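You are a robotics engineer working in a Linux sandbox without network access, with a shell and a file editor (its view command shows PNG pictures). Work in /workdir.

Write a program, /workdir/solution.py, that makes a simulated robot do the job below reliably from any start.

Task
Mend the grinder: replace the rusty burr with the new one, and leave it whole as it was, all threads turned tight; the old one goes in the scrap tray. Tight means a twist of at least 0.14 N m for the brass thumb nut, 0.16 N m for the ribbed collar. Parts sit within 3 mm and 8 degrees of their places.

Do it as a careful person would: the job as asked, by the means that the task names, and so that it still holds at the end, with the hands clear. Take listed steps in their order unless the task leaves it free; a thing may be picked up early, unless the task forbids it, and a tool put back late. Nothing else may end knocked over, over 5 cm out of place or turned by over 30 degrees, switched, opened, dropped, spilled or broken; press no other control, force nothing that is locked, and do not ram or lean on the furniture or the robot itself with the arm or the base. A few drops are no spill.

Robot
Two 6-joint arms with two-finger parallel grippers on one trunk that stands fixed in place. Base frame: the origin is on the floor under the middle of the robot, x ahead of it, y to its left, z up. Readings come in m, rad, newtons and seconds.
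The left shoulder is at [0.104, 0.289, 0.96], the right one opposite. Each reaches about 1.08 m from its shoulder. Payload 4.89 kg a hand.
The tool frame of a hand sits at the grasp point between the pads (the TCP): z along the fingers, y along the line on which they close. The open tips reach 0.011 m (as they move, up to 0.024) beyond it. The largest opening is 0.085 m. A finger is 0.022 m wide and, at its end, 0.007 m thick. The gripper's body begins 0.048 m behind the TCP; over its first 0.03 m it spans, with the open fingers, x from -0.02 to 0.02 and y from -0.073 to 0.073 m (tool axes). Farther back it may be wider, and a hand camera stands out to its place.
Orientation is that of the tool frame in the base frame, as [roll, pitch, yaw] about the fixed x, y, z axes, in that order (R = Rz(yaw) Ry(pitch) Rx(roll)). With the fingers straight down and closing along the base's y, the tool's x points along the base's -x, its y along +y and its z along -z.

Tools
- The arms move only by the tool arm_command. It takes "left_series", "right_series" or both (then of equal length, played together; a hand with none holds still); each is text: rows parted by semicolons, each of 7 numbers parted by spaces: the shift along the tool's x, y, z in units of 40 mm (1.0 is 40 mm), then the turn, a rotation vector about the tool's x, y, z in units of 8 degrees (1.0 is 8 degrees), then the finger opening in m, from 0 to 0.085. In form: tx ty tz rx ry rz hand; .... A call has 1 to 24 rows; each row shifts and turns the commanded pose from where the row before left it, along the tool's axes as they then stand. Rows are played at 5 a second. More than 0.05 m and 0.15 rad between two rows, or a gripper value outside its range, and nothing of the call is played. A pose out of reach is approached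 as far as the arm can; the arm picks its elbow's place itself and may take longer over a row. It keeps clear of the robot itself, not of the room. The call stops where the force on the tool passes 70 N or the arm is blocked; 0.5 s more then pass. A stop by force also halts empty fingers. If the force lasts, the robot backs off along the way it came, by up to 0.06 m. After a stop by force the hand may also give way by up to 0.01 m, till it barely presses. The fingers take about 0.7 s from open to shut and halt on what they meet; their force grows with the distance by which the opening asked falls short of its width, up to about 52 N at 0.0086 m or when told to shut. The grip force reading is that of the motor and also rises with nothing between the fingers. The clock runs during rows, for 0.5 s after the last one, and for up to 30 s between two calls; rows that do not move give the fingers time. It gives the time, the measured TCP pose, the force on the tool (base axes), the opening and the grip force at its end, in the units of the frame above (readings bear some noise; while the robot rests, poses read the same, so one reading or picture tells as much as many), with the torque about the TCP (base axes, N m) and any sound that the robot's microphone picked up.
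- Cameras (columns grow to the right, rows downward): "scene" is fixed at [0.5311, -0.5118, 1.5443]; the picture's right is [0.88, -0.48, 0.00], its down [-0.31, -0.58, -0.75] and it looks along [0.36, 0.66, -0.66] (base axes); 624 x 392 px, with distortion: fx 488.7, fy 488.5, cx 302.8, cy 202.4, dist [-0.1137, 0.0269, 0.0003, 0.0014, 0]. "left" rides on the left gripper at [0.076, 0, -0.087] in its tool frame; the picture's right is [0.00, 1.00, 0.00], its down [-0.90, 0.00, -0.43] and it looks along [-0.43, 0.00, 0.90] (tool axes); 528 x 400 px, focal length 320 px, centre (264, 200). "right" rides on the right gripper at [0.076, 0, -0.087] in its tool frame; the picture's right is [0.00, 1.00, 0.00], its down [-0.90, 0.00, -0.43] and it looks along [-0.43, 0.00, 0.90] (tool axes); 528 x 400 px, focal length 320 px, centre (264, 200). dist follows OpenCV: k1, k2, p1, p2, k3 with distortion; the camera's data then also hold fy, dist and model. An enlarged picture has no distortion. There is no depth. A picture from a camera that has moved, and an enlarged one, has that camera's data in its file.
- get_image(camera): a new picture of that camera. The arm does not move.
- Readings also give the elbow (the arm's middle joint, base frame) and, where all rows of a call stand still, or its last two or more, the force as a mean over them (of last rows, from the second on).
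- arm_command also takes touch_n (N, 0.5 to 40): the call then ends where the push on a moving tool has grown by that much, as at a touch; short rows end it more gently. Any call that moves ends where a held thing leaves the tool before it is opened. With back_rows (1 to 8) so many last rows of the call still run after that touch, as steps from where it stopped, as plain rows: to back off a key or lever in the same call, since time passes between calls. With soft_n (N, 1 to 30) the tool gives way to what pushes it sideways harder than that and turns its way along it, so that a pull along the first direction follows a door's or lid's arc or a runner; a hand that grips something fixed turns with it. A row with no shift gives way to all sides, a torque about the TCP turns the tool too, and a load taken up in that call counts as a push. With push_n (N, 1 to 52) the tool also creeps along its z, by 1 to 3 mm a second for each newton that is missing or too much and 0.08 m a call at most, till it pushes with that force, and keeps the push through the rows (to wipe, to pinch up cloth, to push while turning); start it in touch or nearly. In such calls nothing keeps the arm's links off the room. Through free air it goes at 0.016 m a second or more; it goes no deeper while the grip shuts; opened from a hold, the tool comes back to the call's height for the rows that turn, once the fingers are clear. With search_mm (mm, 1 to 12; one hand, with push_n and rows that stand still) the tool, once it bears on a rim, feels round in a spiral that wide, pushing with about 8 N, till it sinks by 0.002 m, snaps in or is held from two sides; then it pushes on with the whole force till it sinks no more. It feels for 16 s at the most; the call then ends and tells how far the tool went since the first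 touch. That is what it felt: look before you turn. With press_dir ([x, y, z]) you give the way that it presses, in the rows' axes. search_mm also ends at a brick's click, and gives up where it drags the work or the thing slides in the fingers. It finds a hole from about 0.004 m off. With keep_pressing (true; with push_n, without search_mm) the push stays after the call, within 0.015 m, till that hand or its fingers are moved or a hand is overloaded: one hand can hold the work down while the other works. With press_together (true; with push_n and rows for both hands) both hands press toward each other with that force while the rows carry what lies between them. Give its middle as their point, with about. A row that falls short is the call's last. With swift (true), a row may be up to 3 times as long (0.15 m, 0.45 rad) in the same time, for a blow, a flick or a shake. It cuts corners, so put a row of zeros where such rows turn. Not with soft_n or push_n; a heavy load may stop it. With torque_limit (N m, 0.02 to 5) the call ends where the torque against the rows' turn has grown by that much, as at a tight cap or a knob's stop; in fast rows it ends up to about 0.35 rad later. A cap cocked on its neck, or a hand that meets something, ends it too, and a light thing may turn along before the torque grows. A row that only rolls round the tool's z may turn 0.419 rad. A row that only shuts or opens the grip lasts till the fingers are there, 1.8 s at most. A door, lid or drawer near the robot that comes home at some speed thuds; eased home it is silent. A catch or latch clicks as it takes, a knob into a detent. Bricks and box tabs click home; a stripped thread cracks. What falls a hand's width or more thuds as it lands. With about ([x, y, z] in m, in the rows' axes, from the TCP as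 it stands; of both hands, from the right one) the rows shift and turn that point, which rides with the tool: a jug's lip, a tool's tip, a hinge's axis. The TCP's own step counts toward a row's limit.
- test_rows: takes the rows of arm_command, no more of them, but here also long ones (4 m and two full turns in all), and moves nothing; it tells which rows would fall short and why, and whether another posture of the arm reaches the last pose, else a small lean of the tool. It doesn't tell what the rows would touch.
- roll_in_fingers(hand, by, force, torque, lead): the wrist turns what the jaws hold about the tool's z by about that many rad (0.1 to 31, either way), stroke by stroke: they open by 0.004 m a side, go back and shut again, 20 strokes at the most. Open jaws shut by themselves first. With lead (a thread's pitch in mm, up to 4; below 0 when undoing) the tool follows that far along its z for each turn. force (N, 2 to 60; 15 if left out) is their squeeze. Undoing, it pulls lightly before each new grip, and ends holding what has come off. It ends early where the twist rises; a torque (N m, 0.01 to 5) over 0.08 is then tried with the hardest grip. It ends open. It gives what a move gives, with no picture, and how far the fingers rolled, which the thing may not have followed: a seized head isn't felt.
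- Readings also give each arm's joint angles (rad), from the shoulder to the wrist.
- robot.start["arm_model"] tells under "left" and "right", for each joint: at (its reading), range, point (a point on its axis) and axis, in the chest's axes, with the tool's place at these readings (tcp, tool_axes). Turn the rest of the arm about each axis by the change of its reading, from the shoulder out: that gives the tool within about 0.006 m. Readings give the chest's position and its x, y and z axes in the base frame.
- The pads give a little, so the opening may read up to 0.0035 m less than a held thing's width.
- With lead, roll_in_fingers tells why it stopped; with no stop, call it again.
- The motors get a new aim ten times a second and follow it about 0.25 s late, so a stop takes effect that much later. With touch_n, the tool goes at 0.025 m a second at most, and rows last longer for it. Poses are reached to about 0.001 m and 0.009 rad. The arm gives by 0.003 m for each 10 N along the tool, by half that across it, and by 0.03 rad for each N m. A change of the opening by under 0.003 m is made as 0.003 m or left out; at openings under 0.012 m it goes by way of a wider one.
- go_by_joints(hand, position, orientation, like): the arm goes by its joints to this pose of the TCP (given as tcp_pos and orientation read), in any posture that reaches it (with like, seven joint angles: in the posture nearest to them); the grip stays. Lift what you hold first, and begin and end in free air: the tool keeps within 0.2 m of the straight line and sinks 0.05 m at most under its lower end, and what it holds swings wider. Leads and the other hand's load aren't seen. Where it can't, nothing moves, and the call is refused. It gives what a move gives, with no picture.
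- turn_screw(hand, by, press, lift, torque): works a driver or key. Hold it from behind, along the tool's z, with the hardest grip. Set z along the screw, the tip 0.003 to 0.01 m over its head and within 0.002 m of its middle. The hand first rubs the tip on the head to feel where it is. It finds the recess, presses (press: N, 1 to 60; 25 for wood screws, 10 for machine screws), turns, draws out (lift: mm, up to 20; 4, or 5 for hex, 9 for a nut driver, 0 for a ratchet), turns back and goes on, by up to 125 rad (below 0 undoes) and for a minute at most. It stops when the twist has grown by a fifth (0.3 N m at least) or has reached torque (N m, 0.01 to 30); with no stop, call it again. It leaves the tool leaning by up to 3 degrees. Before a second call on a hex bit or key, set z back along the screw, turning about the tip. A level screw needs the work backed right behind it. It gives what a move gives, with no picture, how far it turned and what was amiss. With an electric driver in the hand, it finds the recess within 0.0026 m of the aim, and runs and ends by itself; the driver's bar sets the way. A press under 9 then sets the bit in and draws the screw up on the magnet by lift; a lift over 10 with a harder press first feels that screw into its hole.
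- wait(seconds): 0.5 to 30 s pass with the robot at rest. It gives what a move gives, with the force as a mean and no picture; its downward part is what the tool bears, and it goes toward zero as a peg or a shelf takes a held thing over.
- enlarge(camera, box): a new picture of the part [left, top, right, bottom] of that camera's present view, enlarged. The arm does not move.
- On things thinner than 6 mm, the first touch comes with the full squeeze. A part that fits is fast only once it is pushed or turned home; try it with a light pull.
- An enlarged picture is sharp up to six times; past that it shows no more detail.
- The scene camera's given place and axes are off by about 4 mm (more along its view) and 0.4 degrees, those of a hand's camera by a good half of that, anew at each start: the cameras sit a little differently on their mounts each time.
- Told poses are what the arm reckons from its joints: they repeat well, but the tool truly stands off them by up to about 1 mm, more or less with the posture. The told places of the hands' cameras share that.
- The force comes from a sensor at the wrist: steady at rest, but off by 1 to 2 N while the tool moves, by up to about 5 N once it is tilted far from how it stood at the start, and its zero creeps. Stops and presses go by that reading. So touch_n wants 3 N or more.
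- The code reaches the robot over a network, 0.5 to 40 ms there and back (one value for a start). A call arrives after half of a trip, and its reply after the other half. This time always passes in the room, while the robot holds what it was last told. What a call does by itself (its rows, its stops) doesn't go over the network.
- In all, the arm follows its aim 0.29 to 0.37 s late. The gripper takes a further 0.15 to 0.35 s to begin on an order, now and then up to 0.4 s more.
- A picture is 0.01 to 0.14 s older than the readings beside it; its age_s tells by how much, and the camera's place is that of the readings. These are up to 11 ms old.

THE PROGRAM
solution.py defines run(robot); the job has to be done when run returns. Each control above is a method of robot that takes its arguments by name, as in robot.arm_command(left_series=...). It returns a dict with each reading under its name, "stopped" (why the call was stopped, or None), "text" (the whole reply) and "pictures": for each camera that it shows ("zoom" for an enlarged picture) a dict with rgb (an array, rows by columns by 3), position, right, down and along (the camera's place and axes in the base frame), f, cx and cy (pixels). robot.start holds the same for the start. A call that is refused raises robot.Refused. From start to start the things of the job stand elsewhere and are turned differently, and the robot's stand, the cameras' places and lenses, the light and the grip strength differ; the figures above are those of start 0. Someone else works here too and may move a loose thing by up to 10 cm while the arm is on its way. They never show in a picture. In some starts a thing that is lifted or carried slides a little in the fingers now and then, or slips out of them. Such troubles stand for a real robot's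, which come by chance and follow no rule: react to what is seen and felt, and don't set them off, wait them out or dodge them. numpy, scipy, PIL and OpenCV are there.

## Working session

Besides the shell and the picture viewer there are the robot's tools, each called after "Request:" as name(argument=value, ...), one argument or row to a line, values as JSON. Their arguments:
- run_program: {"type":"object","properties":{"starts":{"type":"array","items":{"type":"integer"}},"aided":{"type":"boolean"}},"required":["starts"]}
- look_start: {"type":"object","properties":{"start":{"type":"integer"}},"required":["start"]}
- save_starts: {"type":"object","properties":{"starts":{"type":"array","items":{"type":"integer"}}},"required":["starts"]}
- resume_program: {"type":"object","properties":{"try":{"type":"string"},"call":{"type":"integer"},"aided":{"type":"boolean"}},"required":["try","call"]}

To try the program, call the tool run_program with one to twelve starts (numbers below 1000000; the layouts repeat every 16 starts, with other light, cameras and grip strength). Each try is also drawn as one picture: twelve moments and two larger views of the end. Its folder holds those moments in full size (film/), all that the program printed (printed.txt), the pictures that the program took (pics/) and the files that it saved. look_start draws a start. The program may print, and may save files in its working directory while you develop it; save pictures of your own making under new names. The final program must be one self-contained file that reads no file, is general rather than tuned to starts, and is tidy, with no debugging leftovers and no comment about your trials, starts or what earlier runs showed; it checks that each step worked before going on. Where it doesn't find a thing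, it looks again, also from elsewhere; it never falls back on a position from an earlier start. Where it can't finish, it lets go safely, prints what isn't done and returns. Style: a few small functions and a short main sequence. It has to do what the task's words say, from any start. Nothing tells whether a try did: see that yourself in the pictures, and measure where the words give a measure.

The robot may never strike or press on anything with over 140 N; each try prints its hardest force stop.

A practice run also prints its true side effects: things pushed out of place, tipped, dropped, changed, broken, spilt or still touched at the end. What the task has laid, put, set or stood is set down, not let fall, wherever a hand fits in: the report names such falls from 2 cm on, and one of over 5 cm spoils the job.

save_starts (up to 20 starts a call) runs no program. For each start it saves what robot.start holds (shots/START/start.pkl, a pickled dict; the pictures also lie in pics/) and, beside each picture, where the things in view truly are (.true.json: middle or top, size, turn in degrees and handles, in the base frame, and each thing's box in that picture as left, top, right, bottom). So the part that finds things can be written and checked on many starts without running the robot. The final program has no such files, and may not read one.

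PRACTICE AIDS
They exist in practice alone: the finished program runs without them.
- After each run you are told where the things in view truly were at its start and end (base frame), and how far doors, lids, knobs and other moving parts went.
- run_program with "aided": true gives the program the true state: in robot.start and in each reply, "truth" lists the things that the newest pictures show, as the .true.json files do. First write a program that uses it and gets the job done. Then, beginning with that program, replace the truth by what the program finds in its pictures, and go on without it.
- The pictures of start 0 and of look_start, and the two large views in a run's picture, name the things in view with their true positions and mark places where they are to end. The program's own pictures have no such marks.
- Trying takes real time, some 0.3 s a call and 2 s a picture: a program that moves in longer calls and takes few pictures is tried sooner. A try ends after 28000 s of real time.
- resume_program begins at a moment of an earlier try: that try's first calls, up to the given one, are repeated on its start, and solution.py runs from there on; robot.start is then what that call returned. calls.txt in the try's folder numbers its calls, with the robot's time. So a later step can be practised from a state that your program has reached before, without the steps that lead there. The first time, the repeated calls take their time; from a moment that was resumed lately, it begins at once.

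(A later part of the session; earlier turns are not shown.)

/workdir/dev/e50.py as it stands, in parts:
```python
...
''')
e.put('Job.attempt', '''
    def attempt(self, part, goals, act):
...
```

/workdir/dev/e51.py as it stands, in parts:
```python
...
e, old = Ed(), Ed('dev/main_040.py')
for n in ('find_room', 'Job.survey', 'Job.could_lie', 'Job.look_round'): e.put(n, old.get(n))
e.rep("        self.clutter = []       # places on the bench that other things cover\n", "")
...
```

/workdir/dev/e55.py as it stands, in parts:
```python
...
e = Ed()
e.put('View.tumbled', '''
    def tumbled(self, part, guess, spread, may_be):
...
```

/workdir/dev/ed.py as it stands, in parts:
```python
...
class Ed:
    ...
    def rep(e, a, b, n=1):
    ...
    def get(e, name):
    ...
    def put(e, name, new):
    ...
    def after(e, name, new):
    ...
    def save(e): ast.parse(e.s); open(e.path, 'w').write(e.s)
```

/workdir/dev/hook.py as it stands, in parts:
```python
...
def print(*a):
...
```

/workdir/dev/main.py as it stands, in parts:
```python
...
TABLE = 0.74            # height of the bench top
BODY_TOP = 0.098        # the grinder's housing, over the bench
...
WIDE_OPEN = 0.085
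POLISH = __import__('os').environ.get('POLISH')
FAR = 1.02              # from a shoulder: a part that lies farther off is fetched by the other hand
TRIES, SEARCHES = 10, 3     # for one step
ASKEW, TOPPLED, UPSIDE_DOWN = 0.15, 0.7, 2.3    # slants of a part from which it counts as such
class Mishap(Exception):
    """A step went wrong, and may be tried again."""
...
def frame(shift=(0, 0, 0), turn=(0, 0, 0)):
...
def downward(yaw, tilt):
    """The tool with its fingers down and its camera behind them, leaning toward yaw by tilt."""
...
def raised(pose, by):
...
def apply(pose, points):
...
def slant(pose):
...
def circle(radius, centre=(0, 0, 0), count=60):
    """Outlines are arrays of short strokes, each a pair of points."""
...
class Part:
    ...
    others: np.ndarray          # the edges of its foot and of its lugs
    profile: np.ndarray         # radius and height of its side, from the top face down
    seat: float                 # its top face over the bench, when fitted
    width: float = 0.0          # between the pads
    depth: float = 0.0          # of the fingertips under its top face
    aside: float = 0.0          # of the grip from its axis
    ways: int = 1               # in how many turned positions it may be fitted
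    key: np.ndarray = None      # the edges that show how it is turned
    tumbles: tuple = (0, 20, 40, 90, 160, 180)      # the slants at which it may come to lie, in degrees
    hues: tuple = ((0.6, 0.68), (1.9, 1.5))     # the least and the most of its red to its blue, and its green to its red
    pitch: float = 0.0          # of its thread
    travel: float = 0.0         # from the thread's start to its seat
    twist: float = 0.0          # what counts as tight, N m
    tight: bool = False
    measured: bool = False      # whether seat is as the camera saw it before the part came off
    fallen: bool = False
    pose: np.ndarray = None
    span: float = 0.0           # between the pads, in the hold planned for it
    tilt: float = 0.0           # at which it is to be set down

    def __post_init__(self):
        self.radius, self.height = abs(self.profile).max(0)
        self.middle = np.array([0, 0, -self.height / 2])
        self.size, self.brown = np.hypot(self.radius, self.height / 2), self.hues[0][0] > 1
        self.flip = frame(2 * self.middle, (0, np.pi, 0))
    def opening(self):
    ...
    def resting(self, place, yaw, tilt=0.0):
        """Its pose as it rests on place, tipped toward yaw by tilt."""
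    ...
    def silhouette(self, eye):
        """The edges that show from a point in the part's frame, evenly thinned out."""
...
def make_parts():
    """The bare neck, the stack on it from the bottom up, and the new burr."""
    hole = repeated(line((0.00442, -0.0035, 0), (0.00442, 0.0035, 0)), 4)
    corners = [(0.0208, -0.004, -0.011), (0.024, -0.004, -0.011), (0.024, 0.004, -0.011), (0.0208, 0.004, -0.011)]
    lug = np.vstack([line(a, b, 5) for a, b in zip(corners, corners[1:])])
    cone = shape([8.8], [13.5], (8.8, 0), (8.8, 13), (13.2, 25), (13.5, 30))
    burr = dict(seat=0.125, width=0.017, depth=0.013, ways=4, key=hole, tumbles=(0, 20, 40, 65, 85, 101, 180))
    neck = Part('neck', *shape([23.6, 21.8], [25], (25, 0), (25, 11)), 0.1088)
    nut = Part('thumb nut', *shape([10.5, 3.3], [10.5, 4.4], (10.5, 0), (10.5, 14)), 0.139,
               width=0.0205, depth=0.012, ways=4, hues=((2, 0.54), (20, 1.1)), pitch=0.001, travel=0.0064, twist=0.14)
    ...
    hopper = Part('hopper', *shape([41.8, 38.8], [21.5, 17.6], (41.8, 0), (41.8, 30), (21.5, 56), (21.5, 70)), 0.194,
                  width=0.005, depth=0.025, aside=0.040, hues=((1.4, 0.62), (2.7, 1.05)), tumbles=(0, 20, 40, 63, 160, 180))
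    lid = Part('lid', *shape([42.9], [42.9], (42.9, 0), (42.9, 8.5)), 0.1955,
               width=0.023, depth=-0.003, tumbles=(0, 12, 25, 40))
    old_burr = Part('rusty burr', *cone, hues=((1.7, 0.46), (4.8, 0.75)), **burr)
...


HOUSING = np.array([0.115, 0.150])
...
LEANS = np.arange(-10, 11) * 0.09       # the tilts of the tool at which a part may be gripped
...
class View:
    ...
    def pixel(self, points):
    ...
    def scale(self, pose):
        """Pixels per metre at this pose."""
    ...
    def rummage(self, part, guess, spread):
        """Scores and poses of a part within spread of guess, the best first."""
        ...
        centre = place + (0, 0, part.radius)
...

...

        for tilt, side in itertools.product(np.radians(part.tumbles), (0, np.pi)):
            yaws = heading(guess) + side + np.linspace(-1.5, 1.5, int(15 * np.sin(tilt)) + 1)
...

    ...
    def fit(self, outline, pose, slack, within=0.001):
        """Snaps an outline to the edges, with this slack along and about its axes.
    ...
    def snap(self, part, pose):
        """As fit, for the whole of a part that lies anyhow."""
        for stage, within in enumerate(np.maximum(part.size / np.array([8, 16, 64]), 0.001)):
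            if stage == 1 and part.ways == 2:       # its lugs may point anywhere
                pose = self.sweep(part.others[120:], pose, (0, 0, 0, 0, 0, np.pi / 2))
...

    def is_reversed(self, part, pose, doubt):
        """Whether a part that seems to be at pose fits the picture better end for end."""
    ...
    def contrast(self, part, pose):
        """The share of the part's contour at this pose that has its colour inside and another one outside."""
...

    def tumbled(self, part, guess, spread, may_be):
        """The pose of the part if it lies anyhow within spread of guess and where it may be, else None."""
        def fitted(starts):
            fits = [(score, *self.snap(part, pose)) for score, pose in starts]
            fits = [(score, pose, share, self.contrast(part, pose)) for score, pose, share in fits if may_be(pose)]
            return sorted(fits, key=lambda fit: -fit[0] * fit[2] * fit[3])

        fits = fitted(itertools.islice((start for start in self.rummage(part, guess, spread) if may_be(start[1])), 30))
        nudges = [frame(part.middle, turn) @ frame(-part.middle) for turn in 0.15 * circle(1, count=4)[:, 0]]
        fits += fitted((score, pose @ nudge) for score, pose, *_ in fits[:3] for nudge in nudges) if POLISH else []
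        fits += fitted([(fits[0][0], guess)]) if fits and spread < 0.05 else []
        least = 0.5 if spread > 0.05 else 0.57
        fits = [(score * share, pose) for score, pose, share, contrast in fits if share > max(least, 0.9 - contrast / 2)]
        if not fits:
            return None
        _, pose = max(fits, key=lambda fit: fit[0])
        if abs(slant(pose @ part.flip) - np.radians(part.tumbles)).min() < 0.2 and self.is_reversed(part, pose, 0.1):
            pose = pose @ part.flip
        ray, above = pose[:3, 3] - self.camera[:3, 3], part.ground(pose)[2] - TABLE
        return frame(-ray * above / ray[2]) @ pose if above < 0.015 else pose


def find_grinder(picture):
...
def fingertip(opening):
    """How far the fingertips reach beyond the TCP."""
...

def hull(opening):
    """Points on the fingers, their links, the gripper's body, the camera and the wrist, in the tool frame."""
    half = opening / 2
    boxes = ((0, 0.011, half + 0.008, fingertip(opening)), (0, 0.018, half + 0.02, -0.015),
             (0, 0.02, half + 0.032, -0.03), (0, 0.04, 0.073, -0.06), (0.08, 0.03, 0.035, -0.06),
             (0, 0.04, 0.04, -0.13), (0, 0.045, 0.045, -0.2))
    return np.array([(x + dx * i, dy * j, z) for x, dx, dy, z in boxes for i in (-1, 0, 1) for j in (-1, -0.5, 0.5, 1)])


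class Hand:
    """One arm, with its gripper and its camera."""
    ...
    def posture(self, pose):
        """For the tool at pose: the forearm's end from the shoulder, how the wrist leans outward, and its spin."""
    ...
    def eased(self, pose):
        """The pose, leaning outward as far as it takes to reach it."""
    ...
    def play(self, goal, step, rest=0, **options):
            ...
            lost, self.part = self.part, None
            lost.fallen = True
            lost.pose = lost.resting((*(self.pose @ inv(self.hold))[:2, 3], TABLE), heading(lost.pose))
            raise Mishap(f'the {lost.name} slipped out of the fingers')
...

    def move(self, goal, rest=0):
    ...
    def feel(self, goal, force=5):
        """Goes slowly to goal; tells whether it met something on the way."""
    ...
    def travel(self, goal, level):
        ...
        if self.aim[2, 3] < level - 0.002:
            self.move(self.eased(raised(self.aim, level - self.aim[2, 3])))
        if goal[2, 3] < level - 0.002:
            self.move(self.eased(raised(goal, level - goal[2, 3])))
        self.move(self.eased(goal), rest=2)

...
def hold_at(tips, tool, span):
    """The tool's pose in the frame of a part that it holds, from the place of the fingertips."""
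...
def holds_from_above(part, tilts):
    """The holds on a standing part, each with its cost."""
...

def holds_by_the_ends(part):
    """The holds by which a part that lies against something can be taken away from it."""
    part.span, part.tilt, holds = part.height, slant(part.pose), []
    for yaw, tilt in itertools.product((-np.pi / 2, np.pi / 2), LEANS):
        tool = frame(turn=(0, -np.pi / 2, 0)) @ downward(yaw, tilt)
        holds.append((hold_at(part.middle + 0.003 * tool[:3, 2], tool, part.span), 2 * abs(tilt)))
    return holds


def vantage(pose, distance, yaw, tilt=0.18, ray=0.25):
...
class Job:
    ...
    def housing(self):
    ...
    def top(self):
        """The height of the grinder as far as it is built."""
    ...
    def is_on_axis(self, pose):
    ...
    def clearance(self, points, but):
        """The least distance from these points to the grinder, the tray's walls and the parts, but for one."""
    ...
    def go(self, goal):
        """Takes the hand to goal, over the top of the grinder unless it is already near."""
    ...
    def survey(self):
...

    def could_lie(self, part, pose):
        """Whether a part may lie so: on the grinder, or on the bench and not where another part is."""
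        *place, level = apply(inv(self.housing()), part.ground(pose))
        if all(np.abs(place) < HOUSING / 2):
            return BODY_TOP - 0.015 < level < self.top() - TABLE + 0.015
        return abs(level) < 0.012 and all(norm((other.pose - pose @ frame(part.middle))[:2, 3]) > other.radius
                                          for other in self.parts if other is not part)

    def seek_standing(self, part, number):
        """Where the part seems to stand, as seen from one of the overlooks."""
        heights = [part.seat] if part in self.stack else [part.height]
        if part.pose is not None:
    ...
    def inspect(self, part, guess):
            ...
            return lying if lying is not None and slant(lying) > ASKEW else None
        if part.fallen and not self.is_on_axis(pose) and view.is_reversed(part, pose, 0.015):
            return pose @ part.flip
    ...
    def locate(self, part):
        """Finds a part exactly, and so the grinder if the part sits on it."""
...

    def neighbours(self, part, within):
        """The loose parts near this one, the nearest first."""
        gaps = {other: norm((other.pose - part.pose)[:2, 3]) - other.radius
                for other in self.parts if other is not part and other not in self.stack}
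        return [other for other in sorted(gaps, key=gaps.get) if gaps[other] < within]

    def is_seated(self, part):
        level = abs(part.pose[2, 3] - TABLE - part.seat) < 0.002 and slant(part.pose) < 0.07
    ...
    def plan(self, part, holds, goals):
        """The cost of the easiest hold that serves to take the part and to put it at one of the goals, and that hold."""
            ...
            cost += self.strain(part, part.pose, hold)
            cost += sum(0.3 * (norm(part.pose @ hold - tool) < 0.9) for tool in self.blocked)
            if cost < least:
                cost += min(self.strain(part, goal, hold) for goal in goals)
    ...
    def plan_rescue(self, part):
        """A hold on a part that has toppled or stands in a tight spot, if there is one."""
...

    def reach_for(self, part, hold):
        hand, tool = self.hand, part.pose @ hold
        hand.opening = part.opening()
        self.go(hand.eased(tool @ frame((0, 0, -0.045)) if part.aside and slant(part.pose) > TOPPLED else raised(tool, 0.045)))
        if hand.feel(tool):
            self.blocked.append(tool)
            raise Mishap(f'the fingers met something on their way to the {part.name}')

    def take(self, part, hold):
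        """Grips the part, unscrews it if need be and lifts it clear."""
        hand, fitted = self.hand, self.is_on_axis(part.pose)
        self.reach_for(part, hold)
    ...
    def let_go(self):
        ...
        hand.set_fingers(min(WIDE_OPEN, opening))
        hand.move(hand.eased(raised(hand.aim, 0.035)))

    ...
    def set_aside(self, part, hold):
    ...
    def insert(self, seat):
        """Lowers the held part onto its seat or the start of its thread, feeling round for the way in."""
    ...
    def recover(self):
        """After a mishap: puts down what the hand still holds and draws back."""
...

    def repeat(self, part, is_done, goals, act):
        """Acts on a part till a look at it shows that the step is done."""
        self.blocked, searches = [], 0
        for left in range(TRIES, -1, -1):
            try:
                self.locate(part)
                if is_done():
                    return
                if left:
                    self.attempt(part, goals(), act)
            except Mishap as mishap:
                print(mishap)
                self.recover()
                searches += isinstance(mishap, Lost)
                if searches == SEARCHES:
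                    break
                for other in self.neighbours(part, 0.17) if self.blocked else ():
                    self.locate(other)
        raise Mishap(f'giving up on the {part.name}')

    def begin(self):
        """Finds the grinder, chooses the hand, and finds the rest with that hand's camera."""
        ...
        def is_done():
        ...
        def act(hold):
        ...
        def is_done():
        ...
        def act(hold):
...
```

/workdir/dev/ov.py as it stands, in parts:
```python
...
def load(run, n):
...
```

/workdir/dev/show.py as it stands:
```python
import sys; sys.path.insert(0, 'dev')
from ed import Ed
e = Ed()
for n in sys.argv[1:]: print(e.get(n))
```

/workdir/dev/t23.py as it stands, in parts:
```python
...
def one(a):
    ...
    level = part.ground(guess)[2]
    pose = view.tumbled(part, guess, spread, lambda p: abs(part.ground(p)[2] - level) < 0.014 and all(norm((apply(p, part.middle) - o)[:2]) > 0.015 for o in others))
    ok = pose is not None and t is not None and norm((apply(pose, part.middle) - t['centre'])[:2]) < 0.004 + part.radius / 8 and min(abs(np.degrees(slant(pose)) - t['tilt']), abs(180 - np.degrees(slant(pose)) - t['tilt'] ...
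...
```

```bash
cd /workdir; cat > dev/e56.py <<'E'
import sys; sys.path.insert(0, 'dev')
from ed import Ed
e = Ed()
e.rep("POLISH = __import__('os').environ.get('POLISH')\n", "")
e.put('View.tumbled', '''
    def tumbled(self, part, guess, spread, may_be):
        """The pose of the part if it lies anyhow within spread of guess and where it may be, else None."""
        def fitted(starts):
            fits = [(score, *self.snap(part, pose)) for score, pose in starts]
            fits = [(score, pose, share, self.contrast(part, pose)) for score, pose, share in fits if may_be(pose)]
            return sorted(fits, key=lambda fit: -fit[0] * fit[2] * fit[3])

        starts = list(itertools.islice((start for start in self.rummage(part, guess, spread) if may_be(start[1])), 30))
        fits = fitted(starts + [(score, guess) for score, _ in starts[:1]])
        nudges = [frame(part.middle, turn) @ frame(-part.middle) for turn in circle(0.15, count=4)[:, 0]]
        fits += fitted((score, pose @ nudge) for score, pose, _, _ in fits[:3] for nudge in nudges)
        least = 0.5 if spread > 0.05 else 0.57
        fits = [(score * share, pose) for score, pose, share, contrast in fits if share > max(least, 0.9 - contrast / 2)]
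        if not fits:
            return None
        _, pose = max(fits, key=lambda fit: fit[0])
        if part.may_rest(pose @ part.flip) and self.is_reversed(part, pose, 0.1):
            pose = pose @ part.flip
        ray, above = pose[:3, 3] - self.camera[:3, 3], part.ground(pose)[2] - TABLE
        return frame(-ray * above / ray[2]) @ pose if above < 0.015 else pose
''')
e.rep("    tumbles: tuple = (0, 20, 40, 90, 160, 180)      # the slants at which it may come to lie, in degrees\n",
      "    rests: tuple = (0, 90, 180)     # the slants at which it may lie on the bench, in degrees\n"
      "    props: tuple = (20, 40, 160)    # and those at which it may lean on something\n")
e.rep("tumbles=(0, 20, 40, 65, 85, 101, 180))", "rests=(0, 101, 180), props=(20, 40, 65, 85))")
e.rep("tumbles=(0, 20, 40, 63, 160, 180))", "rests=(0, 63, 180))")
e.rep("tumbles=(0, 12, 25, 40))", "rests=(0,), props=(12, 25, 40))")
e.rep("np.radians(part.tumbles), (0, np.pi)", "np.radians(part.rests + part.props), (0, np.pi)")
e.after('Part.ground', '''
    def may_rest(self, pose):
        return abs(slant(pose) - np.radians(self.rests)).min() < 0.3
''')
e.put('Job.could_lie', '''
    def could_lie(self, part, pose):
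        """Whether a part may lie so: on the grinder, or on the bench and not where another part is."""
        ground = part.ground(pose)
        *place, level = apply(inv(self.housing()), ground)
        if all(np.abs(place) < HOUSING / 2):
            return BODY_TOP - 0.015 < level < self.top() - TABLE + 0.015
        if abs(level) > 0.012 or not part.may_rest(pose) and self.clearance(ground[None], part) > part.size:
            return False
        return all(norm((other.pose[:3, 3] - ground)[:2]) > other.radius for other in self.parts if other is not part)
''')
# a part that once fell may be upside down
e.rep("    fallen: bool = False\n", "    fallen: bool = False        # and not properly set down since\n    ever_fell: bool = False\n")
e.rep("            lost.fallen = True\n", "            lost.fallen = lost.ever_fell = True\n")
e.rep("        if part.fallen and not self.is_on_axis(pose) and view.is_reversed(part, pose, 0.015):",
      "        if part.ever_fell and 180 in part.rests and not self.is_on_axis(pose) and view.is_reversed(part, pose, 0.015):")
e.put('hull', '''
def hull(opening):
    """Points on the fingers, their links, the gripper's body, the wrist and the camera, in the tool frame."""
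    half = opening / 2
    boxes = [(0, 0.011, half + 0.008, fingertip(opening)), (0, 0.018, half + 0.02, -0.015),
             (0, 0.02, half + 0.032, -0.03), (0, 0.04, 0.073, -0.06)]
    boxes += [(0, 0.05, 0.045, z) for z in np.arange(-0.21, -0.08, 0.02)]
    boxes += [(0.08, 0.03, 0.035, z) for z in (-0.06, -0.085, -0.11)]
    return np.array([(x + dx * i, dy * j, z) for x, dx, dy, z in boxes for i in (-1, 0, 1) for j in (-1, -0.4, 0.4, 1)])
''')
e.put('holds_by_the_ends', '''
def holds_by_the_ends(part):
    """The holds by which a part that lies against something can be taken away from it."""
    part.span, part.tilt, holds = part.height, slant(part.pose), []
    for yaw, tilt, skew in itertools.product((-np.pi / 2, np.pi / 2), LEANS, (0, 0.2, -0.2)):
        tool = frame(turn=(0, skew - np.pi / 2, 0)) @ downward(yaw, tilt)
        holds.append((hold_at(part.middle + 0.003 * tool[:3, 2], tool, part.span), 2 * abs(tilt) + 3 * abs(skew)))
    return holds
''')
e.rep("""            cost += sum(0.3 * (norm(part.pose @ hold - tool) < 0.9) for tool in self.blocked)
""", """            offsets = [part.pose @ hold - tool for tool in self.blocked]
            cost += (0, 0.3, np.inf)[min(2, sum(norm(off) < 0.6 and norm(off[:, 3]) < 0.03 for off in offsets))]
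""")
e.put('Job.reach_for', '''
    def reach_for(self, part, hold):
        hand, tool = self.hand, part.pose @ hold
        hand.opening, way_in = part.opening(), np.array([0, 0, -1])
        if part.aside:      # one finger has to go in along its wall
            way_in = tool[:3, 2] if slant(part.pose) > TOPPLED else -part.pose[:3, 2]
        self.go(hand.eased(frame(-0.045 * way_in) @ tool))
        if hand.feel(tool):
            self.blocked.append(tool)
            raise Mishap(f'the fingers met something on their way to the {part.name}')
''')
e.after('Hand.eased', '''
    def above(self, pose, by):
        """A pose so far above this one, leaned and drawn in as far as it takes to reach it."""
        pose = self.eased(raised(pose, by))
        while norm(self.posture(pose)[0]) > 0.812:
            pose[:3, 3] -= 0.01 * (pose[:3, 3] - self.shoulder) * (1, 1, 0.2)
        return pose
''')
e.rep("self.move(self.eased(raised(self.aim, level - self.aim[2, 3])))", "self.move(self.above(self.aim, level - self.aim[2, 3]))")
e.rep("self.move(self.eased(raised(goal, level - goal[2, 3])))", "self.move(self.above(goal, level - goal[2, 3]))")
e.rep("hand.move(hand.eased(raised(hand.aim, 0.035)))", "hand.move(hand.above(hand.aim, 0.035))")
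e.put('Job.attempt', '''
    def shift(self, part):
        """Gives a part a better stand elsewhere, if the fingers can get at it."""
        self.survey()
        hold = self.plan_rescue(part)
        if hold is not None:
            self.set_aside(part, hold)
        return hold is not None

    def attempt(self, part, goals, act):
        """Acts on a part with a hold that suits one of the goals; where there is none, makes for one."""
        holds = holds_from_above(part, [0] if part.pitch else [tilt for tilt in LEANS if 0 <= tilt < 0.6])
        _, hold = self.plan(part, holds if slant(part.pose) < ASKEW and self.hand is self.hands[0] else [], goals)
        if hold is not None:
            act(hold)
        elif not self.shift(part) and not any(self.shift(other) for other in self.neighbours(part, 0.1)):
            raise Mishap(f'the fingers cannot get at the {part.name}')

    def clear_up(self, part, mishap):
        """Lifts away the hopper if it may hide a lost part, or checks the things round one that was not reached."""
        if isinstance(mishap, Lost):
            for other in self.neighbours(part, 0.3):
                if other.aside and part.fallen:
                    self.shift(other)
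        elif mishap and self.blocked:
            list(self.neighbours(part, 0.17))
''')
e.put('Job.clear_up', '')
e.put('Job.neighbours', '''
    def neighbours(self, part, within):
        """The loose parts near this one, the nearest first."""
        gaps = {other: norm((other.pose - part.pose)[:2, 3]) - other.radius
                for other in self.parts if other is not part and other not in self.stack}
        return [other for other in sorted(gaps, key=gaps.get) if gaps[other] < within]
''')
e.put('Job.shift', '''
    def shift(self, part, exact=False):
        """Gives a part a better stand elsewhere; tells whether the fingers could get at it."""
        if not exact:
            self.locate(part)
        self.survey()
        hold = self.plan_rescue(part)
        if hold is not None:
            self.set_aside(part, hold)
        return hold is not None
''')
e.rep("elif not self.shift(part) and", "elif not self.shift(part, exact=True) and")
e.after('Job.attempt', '''
    def clear_up(self, part, mishap):
        """Lifts away what may overhang a lost part, or checks the things round one that was not reached."""
        lost = isinstance(mishap, Lost)
        for other in self.neighbours(part, 0.25 if lost else 0.17):
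            if lost and part.fallen and other.radius > 1.5 * other.profile[-1, 0]:
                self.shift(other)
            elif self.blocked and not lost:
                self.locate(other)
''')
e.put('Job.repeat', '''
    def repeat(self, part, is_done, goals, act):
        """Acts on a part till a look at it shows that the step is done."""
        self.blocked, searches, mishaps = [], 0, []
        for left in range(TRIES, -1, -1):
            try:
                if mishaps:
                    self.clear_up(part, mishaps.pop())
                self.locate(part)
                if is_done():
                    return
                if left:
                    self.attempt(part, goals(), act)
            except Mishap as mishap:
                print(mishap)
                self.recover()
                mishaps, searches = [mishap], searches + isinstance(mishap, Lost)
                if searches == SEARCHES:
                    break
        raise Mishap(f'giving up on the {part.name}')
''')
e.save()
E
python3 dev/e56.py; grep -n "tumbles" dev/main.py dev/t23.py dev/hook.py; python3 dev/show.py Job.shift Job.attempt | head -30; sed -i 's/lambda p: abs(part.ground(p)\[2\] - level) < 0.014/lambda p: (level > 0.8 or part.may_rest(p)) and abs(part.ground(p)[2] - level) < 0.014/' dev/t23.py; python3 dev/t23.py old '039_*' '040_*' '043_start[012457]' 2>&1 | grep -v "043_start0.*False" | cut -c1-130
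```

```text
    def shift(self, part, exact=False):
        """Gives a part a better stand elsewhere; tells whether the fingers could get at it."""
        if not exact:
            self.locate(part)
        self.survey()
        hold = self.plan_rescue(part)
        if hold is not None:
            self.set_aside(part, hold)
        return hold is not None
    def attempt(self, part, goals, act):
        """Acts on a part with a hold that suits one of the goals; where there is none, makes for one."""
        holds = holds_from_above(part, [0] if part.pitch else [tilt for tilt in LEANS if 0 <= tilt < 0.6])
        _, hold = self.plan(part, holds if slant(part.pose) < ASKEW and self.hand is self.hands[0] else [], goals)
        if hold is not None:
            act(hold)
        elif not self.shift(part, exact=True) and not any(self.shift(other) for other in self.neighbours(part, 0.1)):
            raise Mishap(f'the fingers cannot get at the {part.name}')
MISS 039_start1 361 new burr 0.1 101 False
MISS 039_start1 444 new burr 0.1 101 False
FALSE 039_start1 450 new burr 0.1 101 ('175 share 0.53 c 0.92', array([ 799.3, -139.2,  755.7]))
FALSE 039_start1 453 new burr 0.015 101 ('174 share 0.62 c 1.00', array([ 794.4, -143.1,  755.9]))
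FALSE 039_start1 465 new burr 0.015 101 ('179 share 0.61 c 0.79', array([ 793.3, -142.3,  755.1]))
MISS 040_start5 262 rusty burr 0.1 180 False
FALSE 040_start5 296 rusty burr 0.1 180 ('100 share 0.49 c 0.88', array([1063.6,    0.4,  751.4]))
FALSE 040_start5 338 rusty burr 0.1 180 ('96 share 0.51 c 0.88', array([ 864.3, -230.4,  752.1]))
MISS 040_start6 267 new burr 0.1 101 False
MISS 040_start6 273 new burr 0.1 101 False
MISS 040_start8 78 hopper 0.1 63 False
MISS 043_start2 314 hopper 0.1 63 False
MISS 043_start5 120 hopper 0.1 180 False
MISS 043_start5 196 hopper 0.1 180 False
MISS 043_start5 245 hopper 0.1 180 False
MISS 043_start5 280 hopper 0.1 180 False
MISS 043_start5 350 hopper 0.1 180 False
MISS 043_start7 131 ring burr 0.1 100 False
MISS 043_start7 168 ring burr 0.1 100 False
MISS 043_start7 251 ring burr 0.015 100 False
MISS 043_start7 253 ring burr 0.015 100 False
MISS 043_start7 295 ring burr 0.1 100 False
MISS 043_start7 423 ring burr 0.015 100 False
{'hit': 92, 'MISS': 39, 'WRONG': 0, 'FALSE': 5, 'none': 66}
```

```bash
cd /workdir; python3 dev/ovt.py 043_start5 120 196 043_start2 314 040_start5 262 040_start6 267 043_start7 253
```

```text
(no output)
```

View /workdir/dev/o.png

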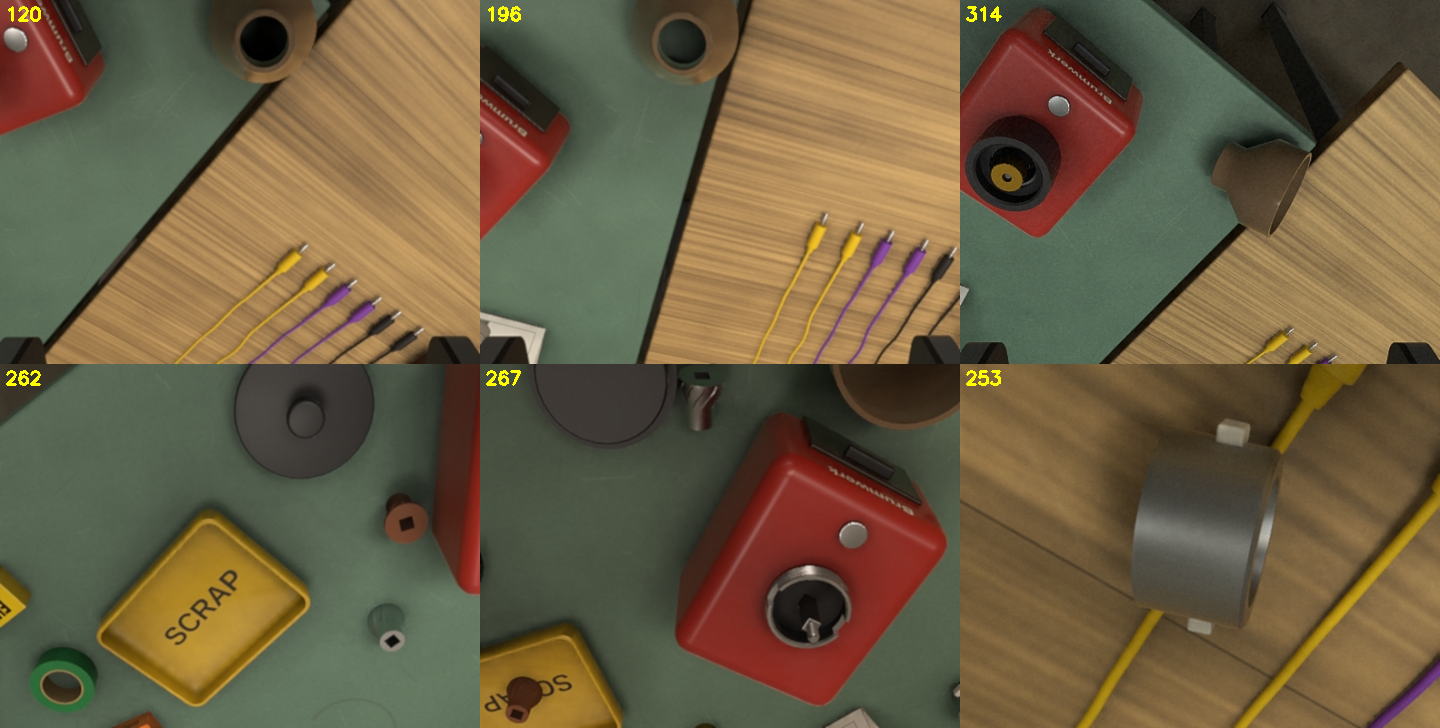

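```bash
cd /workdir; python3 - <<'E'
import sys, time, pickle; sys.path.insert(0, 'dev')
from main import *
from ov import load, draw
from PIL import Image
np.set_printoptions(precision=1, suppress=True)
parts = {p.name: p for p in make_parts()}; ims = []
N = {'hopper': 'bean hopper'}
for run, n in (('040_start5', 262), ('040_start5', 280), ('043_start2', 314), ('040_start8', 78), ('040_start8', 81), ('043_start4', 346)):
    view, rgb, v = load(run, n); name, guess, spread, _ = v['tumbled']; p = parts[name]
    t = [t for w in pickle.load(open(f'runs/{run}/views.pkl', 'rb')) if w['n'] <= n for t in w['truth'] or [] if t['name'] == N.get(name, name)][-1]
    best = max((view.snap(p, p.resting((*t['centre'][:2], TABLE), a, np.radians(t['tilt']))) for a in np.arange(24) * np.pi / 12), key=lambda f: f[1])
    found = [f for f in view.rummage(p, guess, spread) if p.may_rest(f[1])]
    ranks = [(k, round(np.degrees(slant(q)))) for k, (s, q) in enumerate(found) if norm((apply(q, p.middle) - apply(best[0], p.middle))[:2]) < 0.006 and q[:3, 2] @ best[0][:3, 2] > 0.9]
    print(run, n, t['tilt'], 'best %.0f share %.2f c %.2f' % (np.degrees(slant(best[0])), best[1], view.contrast(p, best[0])), 'ranks', ranks[:3], p.ground(best[0]) * 1e3)
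    x, y = view.pixel(apply(best[0], p.middle)); h = 1.3 * p.size * view.scale(best[0]); k = 170 / h
    im = cv2.warpAffine(np.uint8(255 * (rgb / 255) ** 0.7), np.array([[k, 0, 220 - k * (x - .5)], [0, k, 170 - k * (y - .5)]]), (440, 340), flags=cv2.INTER_CUBIC)
    for u, w in view.pixel(apply(best[0], p.silhouette(apply(inv(best[0]), view.camera[:3, 3]))[:, 0])): cv2.circle(im, (int(220 + k * (u - x)), int(170 + k * (w - y))), 1, (255, 0, 255), -1)
    ims.append(im)
Image.fromarray(np.vstack([np.hstack(ims[k:k + 3]) for k in (0, 3)])).save('dev/o.png')
E
```

```text
040_start5 262 180 best 179 share 0.86 c 1.00 ranks [(0, 180), (1, 180)] [815.2  34.7 745. ]
040_start5 280 180 best 179 share 0.86 c 1.00 ranks [(0, 180), (1, 180)] [816.7  35.2 741.3]
043_start2 314 63 best 64 share 0.79 c 1.00 ranks [] [732.6 183.  739. ]
040_start8 78 63 best 65 share 0.51 c 1.00 ranks [(5, 63)] [817.9 116.  738.2]
040_start8 81 63 best 65 share 0.57 c 1.00 ranks [(0, 63)] [817.2 114.7 738.8]
043_start4 346 63 best 64 share 0.42 c 1.00 ranks [(0, 63)] [770.  -23.  737.7]
```

View /workdir/dev/o.png

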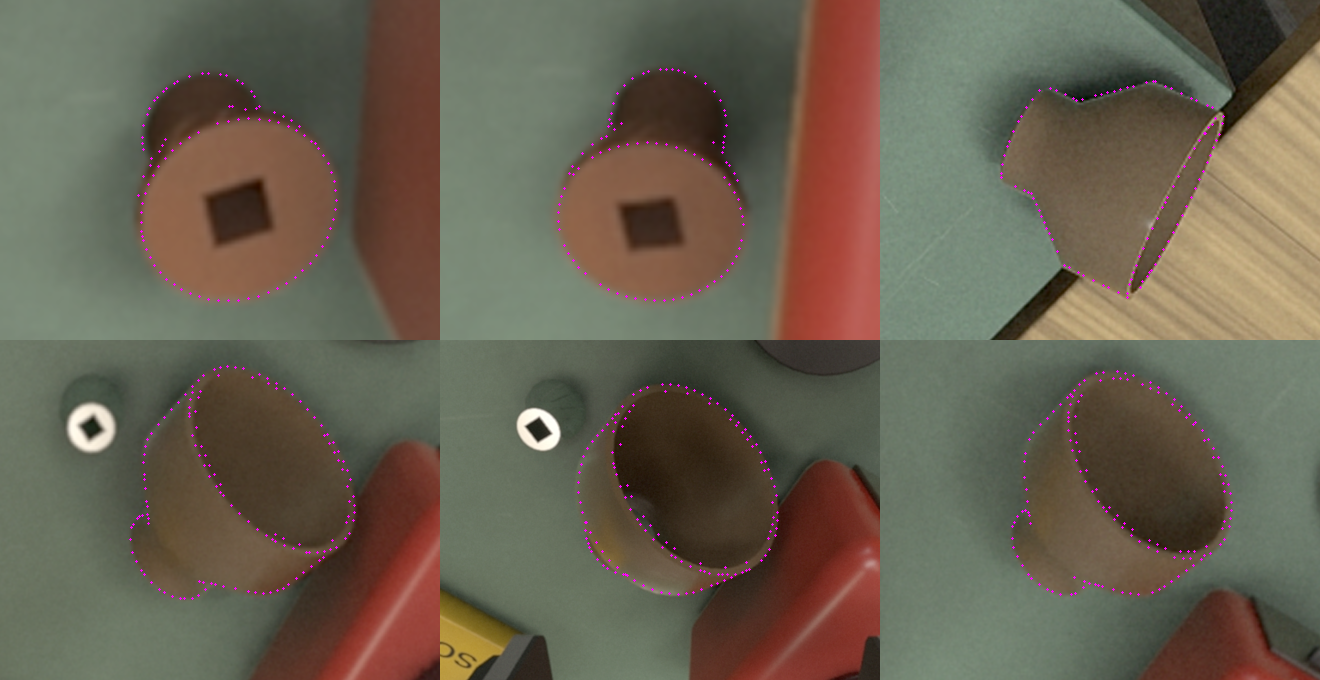

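```bash
cd /workdir; python3 - <<'E'
import sys; sys.path.insert(0, 'dev')
from ed import Ed
e = Ed()
e.rep("        least = 0.5 if spread > 0.05 else 0.57\n", "        least = (0.57 if spread > 0.05 else 0.64) - 4 * part.size\n")
e.save()
from main import *
from ov import load
np.set_printoptions(precision=1, suppress=True)
p = make_parts()[1]
view, rgb, v = load('040_start5', 262); name, guess, spread, _ = v['tumbled']
for s, q in [f for f in view.rummage(p, guess, spread) if p.may_rest(f[1])][:3]:
    r, share = view.snap(p, q); print(s, p.ground(q) * 1e3, p.ground(r) * 1e3, np.degrees(slant(r)), share, view.contrast(p, r))
r = view.tumbled(p, guess, spread, lambda q: p.may_rest(q)); print(r is not None and (p.ground(r), np.degrees(slant(r))))
E
```

```text
2.629156 [819.3  37.9 740. ] [816.5  37.7 745.7] 175.10352985623499 0.15053763440860216 0.9583333333333334
2.629156 [819.3  37.9 740. ] [816.6  37.7 745.6] 175.10899619493512 0.13829787234042554 0.9583333333333334
2.0467598 [821.3  38.9 740. ] [824.7  37.9 729.9] 76.80763023242729 0.47560975609756095 0.0
False
```

```bash
cd /workdir; cp dev/main.py /tmp/keep.py; python3 dev/t23.py old '039_*' '040_*' '043_start[012457]' 2>&1 | grep -v "MISS" | cut -c1-130; sed -i 's/np.array(\[8, 16, 64\])/np.array([4, 10, 24, 64])/; s/if stage == 1 and part.ways == 2/if stage == 2 and part.ways == 2/' dev/main.py;  python3 dev/t23.py old '039_*' '040_*' '043_start[012457]' 2>&1 | grep -v "043_start0.*False" | cut -c1-130
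```

```text
FALSE 039_start1 450 new burr 0.1 101 ('175 share 0.53 c 0.92', array([ 799.3, -139.2,  755.7]))
FALSE 039_start1 453 new burr 0.015 101 ('174 share 0.62 c 1.00', array([ 794.4, -143.1,  755.9]))
FALSE 039_start1 465 new burr 0.015 101 ('179 share 0.61 c 0.79', array([ 793.3, -142.3,  755.1]))
WRONG 039_start2 269 thumb nut 0.015 90 ('89 share 0.58 c 0.67', array([739. , 405.8, 750.6]))
FALSE 040_start5 296 rusty burr 0.1 180 ('100 share 0.49 c 0.88', array([1063.6,    0.4,  751.4]))
FALSE 040_start5 338 rusty burr 0.1 180 ('96 share 0.51 c 0.88', array([ 864.3, -230.4,  752.1]))
FALSE 039_start0 611 lid 0.015 0 ('50 share 0.64 c 0.81', array([945.4, 177.4, 926.2]))
FALSE 039_start1 217 new burr 0.1 101 ('111 share 0.55 c 0.96', array([ 805.4, -149.7,  753.6]))
MISS 039_start1 361 new burr 0.1 101 False
MISS 039_start1 402 new burr 0.015 101 False
WRONG 039_start1 444 new burr 0.1 101 ('92 share 0.48 c 0.88', array([762.5, 119.6, 752.8]))
FALSE 039_start1 453 new burr 0.015 101 ('174 share 0.56 c 1.00', array([ 794.5, -143.1,  755.9]))
FALSE 039_start1 465 new burr 0.015 101 ('179 share 0.49 c 0.79', array([ 793.3, -142.3,  755.1]))
FALSE 040_start5 296 rusty burr 0.1 180 ('99 share 0.47 c 0.83', array([1064. ,    0.8,  751.6]))
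FALSE 040_start5 338 rusty burr 0.1 180 ('97 share 0.48 c 0.83', array([ 864.7, -230.1,  751.9]))
FALSE 040_start5 342 rusty burr 0.015 180 ('109 share 0.55 c 0.92', array([ 870.1, -264.4,  753.3]))
FALSE 040_start5 406 rusty burr 0.1 180 ('100 share 0.43 c 0.92', array([ 880.7, -230.9,  751.4]))
MISS 040_start6 267 new burr 0.1 101 False
MISS 040_start6 273 new burr 0.1 101 False
MISS 043_start2 314 hopper 0.1 63 False
MISS 043_start5 85 hopper 0.1 180 False
MISS 043_start5 93 hopper 0.1 180 False
MISS 043_start5 120 hopper 0.1 180 False
MISS 043_start5 128 hopper 0.1 180 False
MISS 043_start5 159 hopper 0.1 180 False
MISS 043_start5 167 hopper 0.1 180 False
MISS 043_start5 196 hopper 0.1 180 False
WRONG 043_start5 210 hopper 0.1 180 ('64 share 0.45 c 1.00', array([637.4, 284.5, 775.4]))
MISS 043_start5 245 hopper 0.1 180 False
MISS 043_start5 253 hopper 0.1 180 False
MISS 043_start5 280 hopper 0.1 180 False
MISS 043_start5 314 hopper 0.1 180 False
MISS 043_start5 322 hopper 0.1 180 False
MISS 043_start5 350 hopper 0.1 180 False
MISS 043_start5 358 hopper 0.1 180 False
MISS 043_start5 438 hopper 0.1 180 False
MISS 043_start5 478 hopper 0.1 180 False
MISS 043_start7 131 ring burr 0.1 100 False
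MISS 043_start7 295 ring burr 0.1 100 False
{'hit': 85, 'MISS': 43, 'WRONG': 2, 'FALSE': 8, 'none': 64}
```

```bash
cd /workdir; sed -i 's/np.maximum(part.size \/ np.array(\[4, 10, 24, 64\]), 0.001)/np.clip(part.size \/ np.array([4, 8, 16, 64]), 0.001, 0.006)/' dev/main.py;  python3 dev/t23.py old '039_*' '040_*' '043_start[012457]' 2>&1 | grep -v "043_start0.*False" | cut -c1-130
```

```text
FALSE 039_start0 611 lid 0.015 0 ('50 share 0.55 c 0.67', array([954.1, 199.3, 920.1]))
FALSE 039_start1 217 new burr 0.1 101 ('111 share 0.52 c 0.96', array([ 805.4, -149.7,  753.6]))
MISS 039_start1 361 new burr 0.1 101 False
WRONG 039_start1 444 new burr 0.1 101 ('92 share 0.52 c 0.88', array([762.5, 119.6, 752.9]))
FALSE 039_start1 453 new burr 0.015 101 ('174 share 0.59 c 1.00', array([ 794.4, -143.1,  755.9]))
FALSE 039_start1 465 new burr 0.015 101 ('175 share 0.47 c 0.83', array([ 794.1, -143.6,  755.7]))
FALSE 040_start5 296 rusty burr 0.1 180 ('98 share 0.54 c 0.83', array([1063.9,    0.8,  751.6]))
FALSE 040_start5 338 rusty burr 0.1 180 ('97 share 0.51 c 0.83', array([ 864.6, -230.2,  751.9]))
MISS 040_start6 267 new burr 0.1 101 False
MISS 040_start6 273 new burr 0.1 101 False
WRONG 043_start0 211 rusty burr 0.1 101 ('9 share 0.48 c 0.79', array([882. , 205.5, 756.8]))
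MISS 043_start2 314 hopper 0.1 63 False
MISS 043_start5 85 hopper 0.1 180 False
MISS 043_start5 120 hopper 0.1 180 False
MISS 043_start5 196 hopper 0.1 180 False
MISS 043_start5 280 hopper 0.1 180 False
MISS 043_start5 322 hopper 0.1 180 False
MISS 043_start5 350 hopper 0.1 180 False
MISS 043_start7 131 ring burr 0.1 100 False
MISS 043_start7 295 ring burr 0.1 100 False
{'hit': 97, 'MISS': 32, 'WRONG': 2, 'FALSE': 6, 'none': 65}
```

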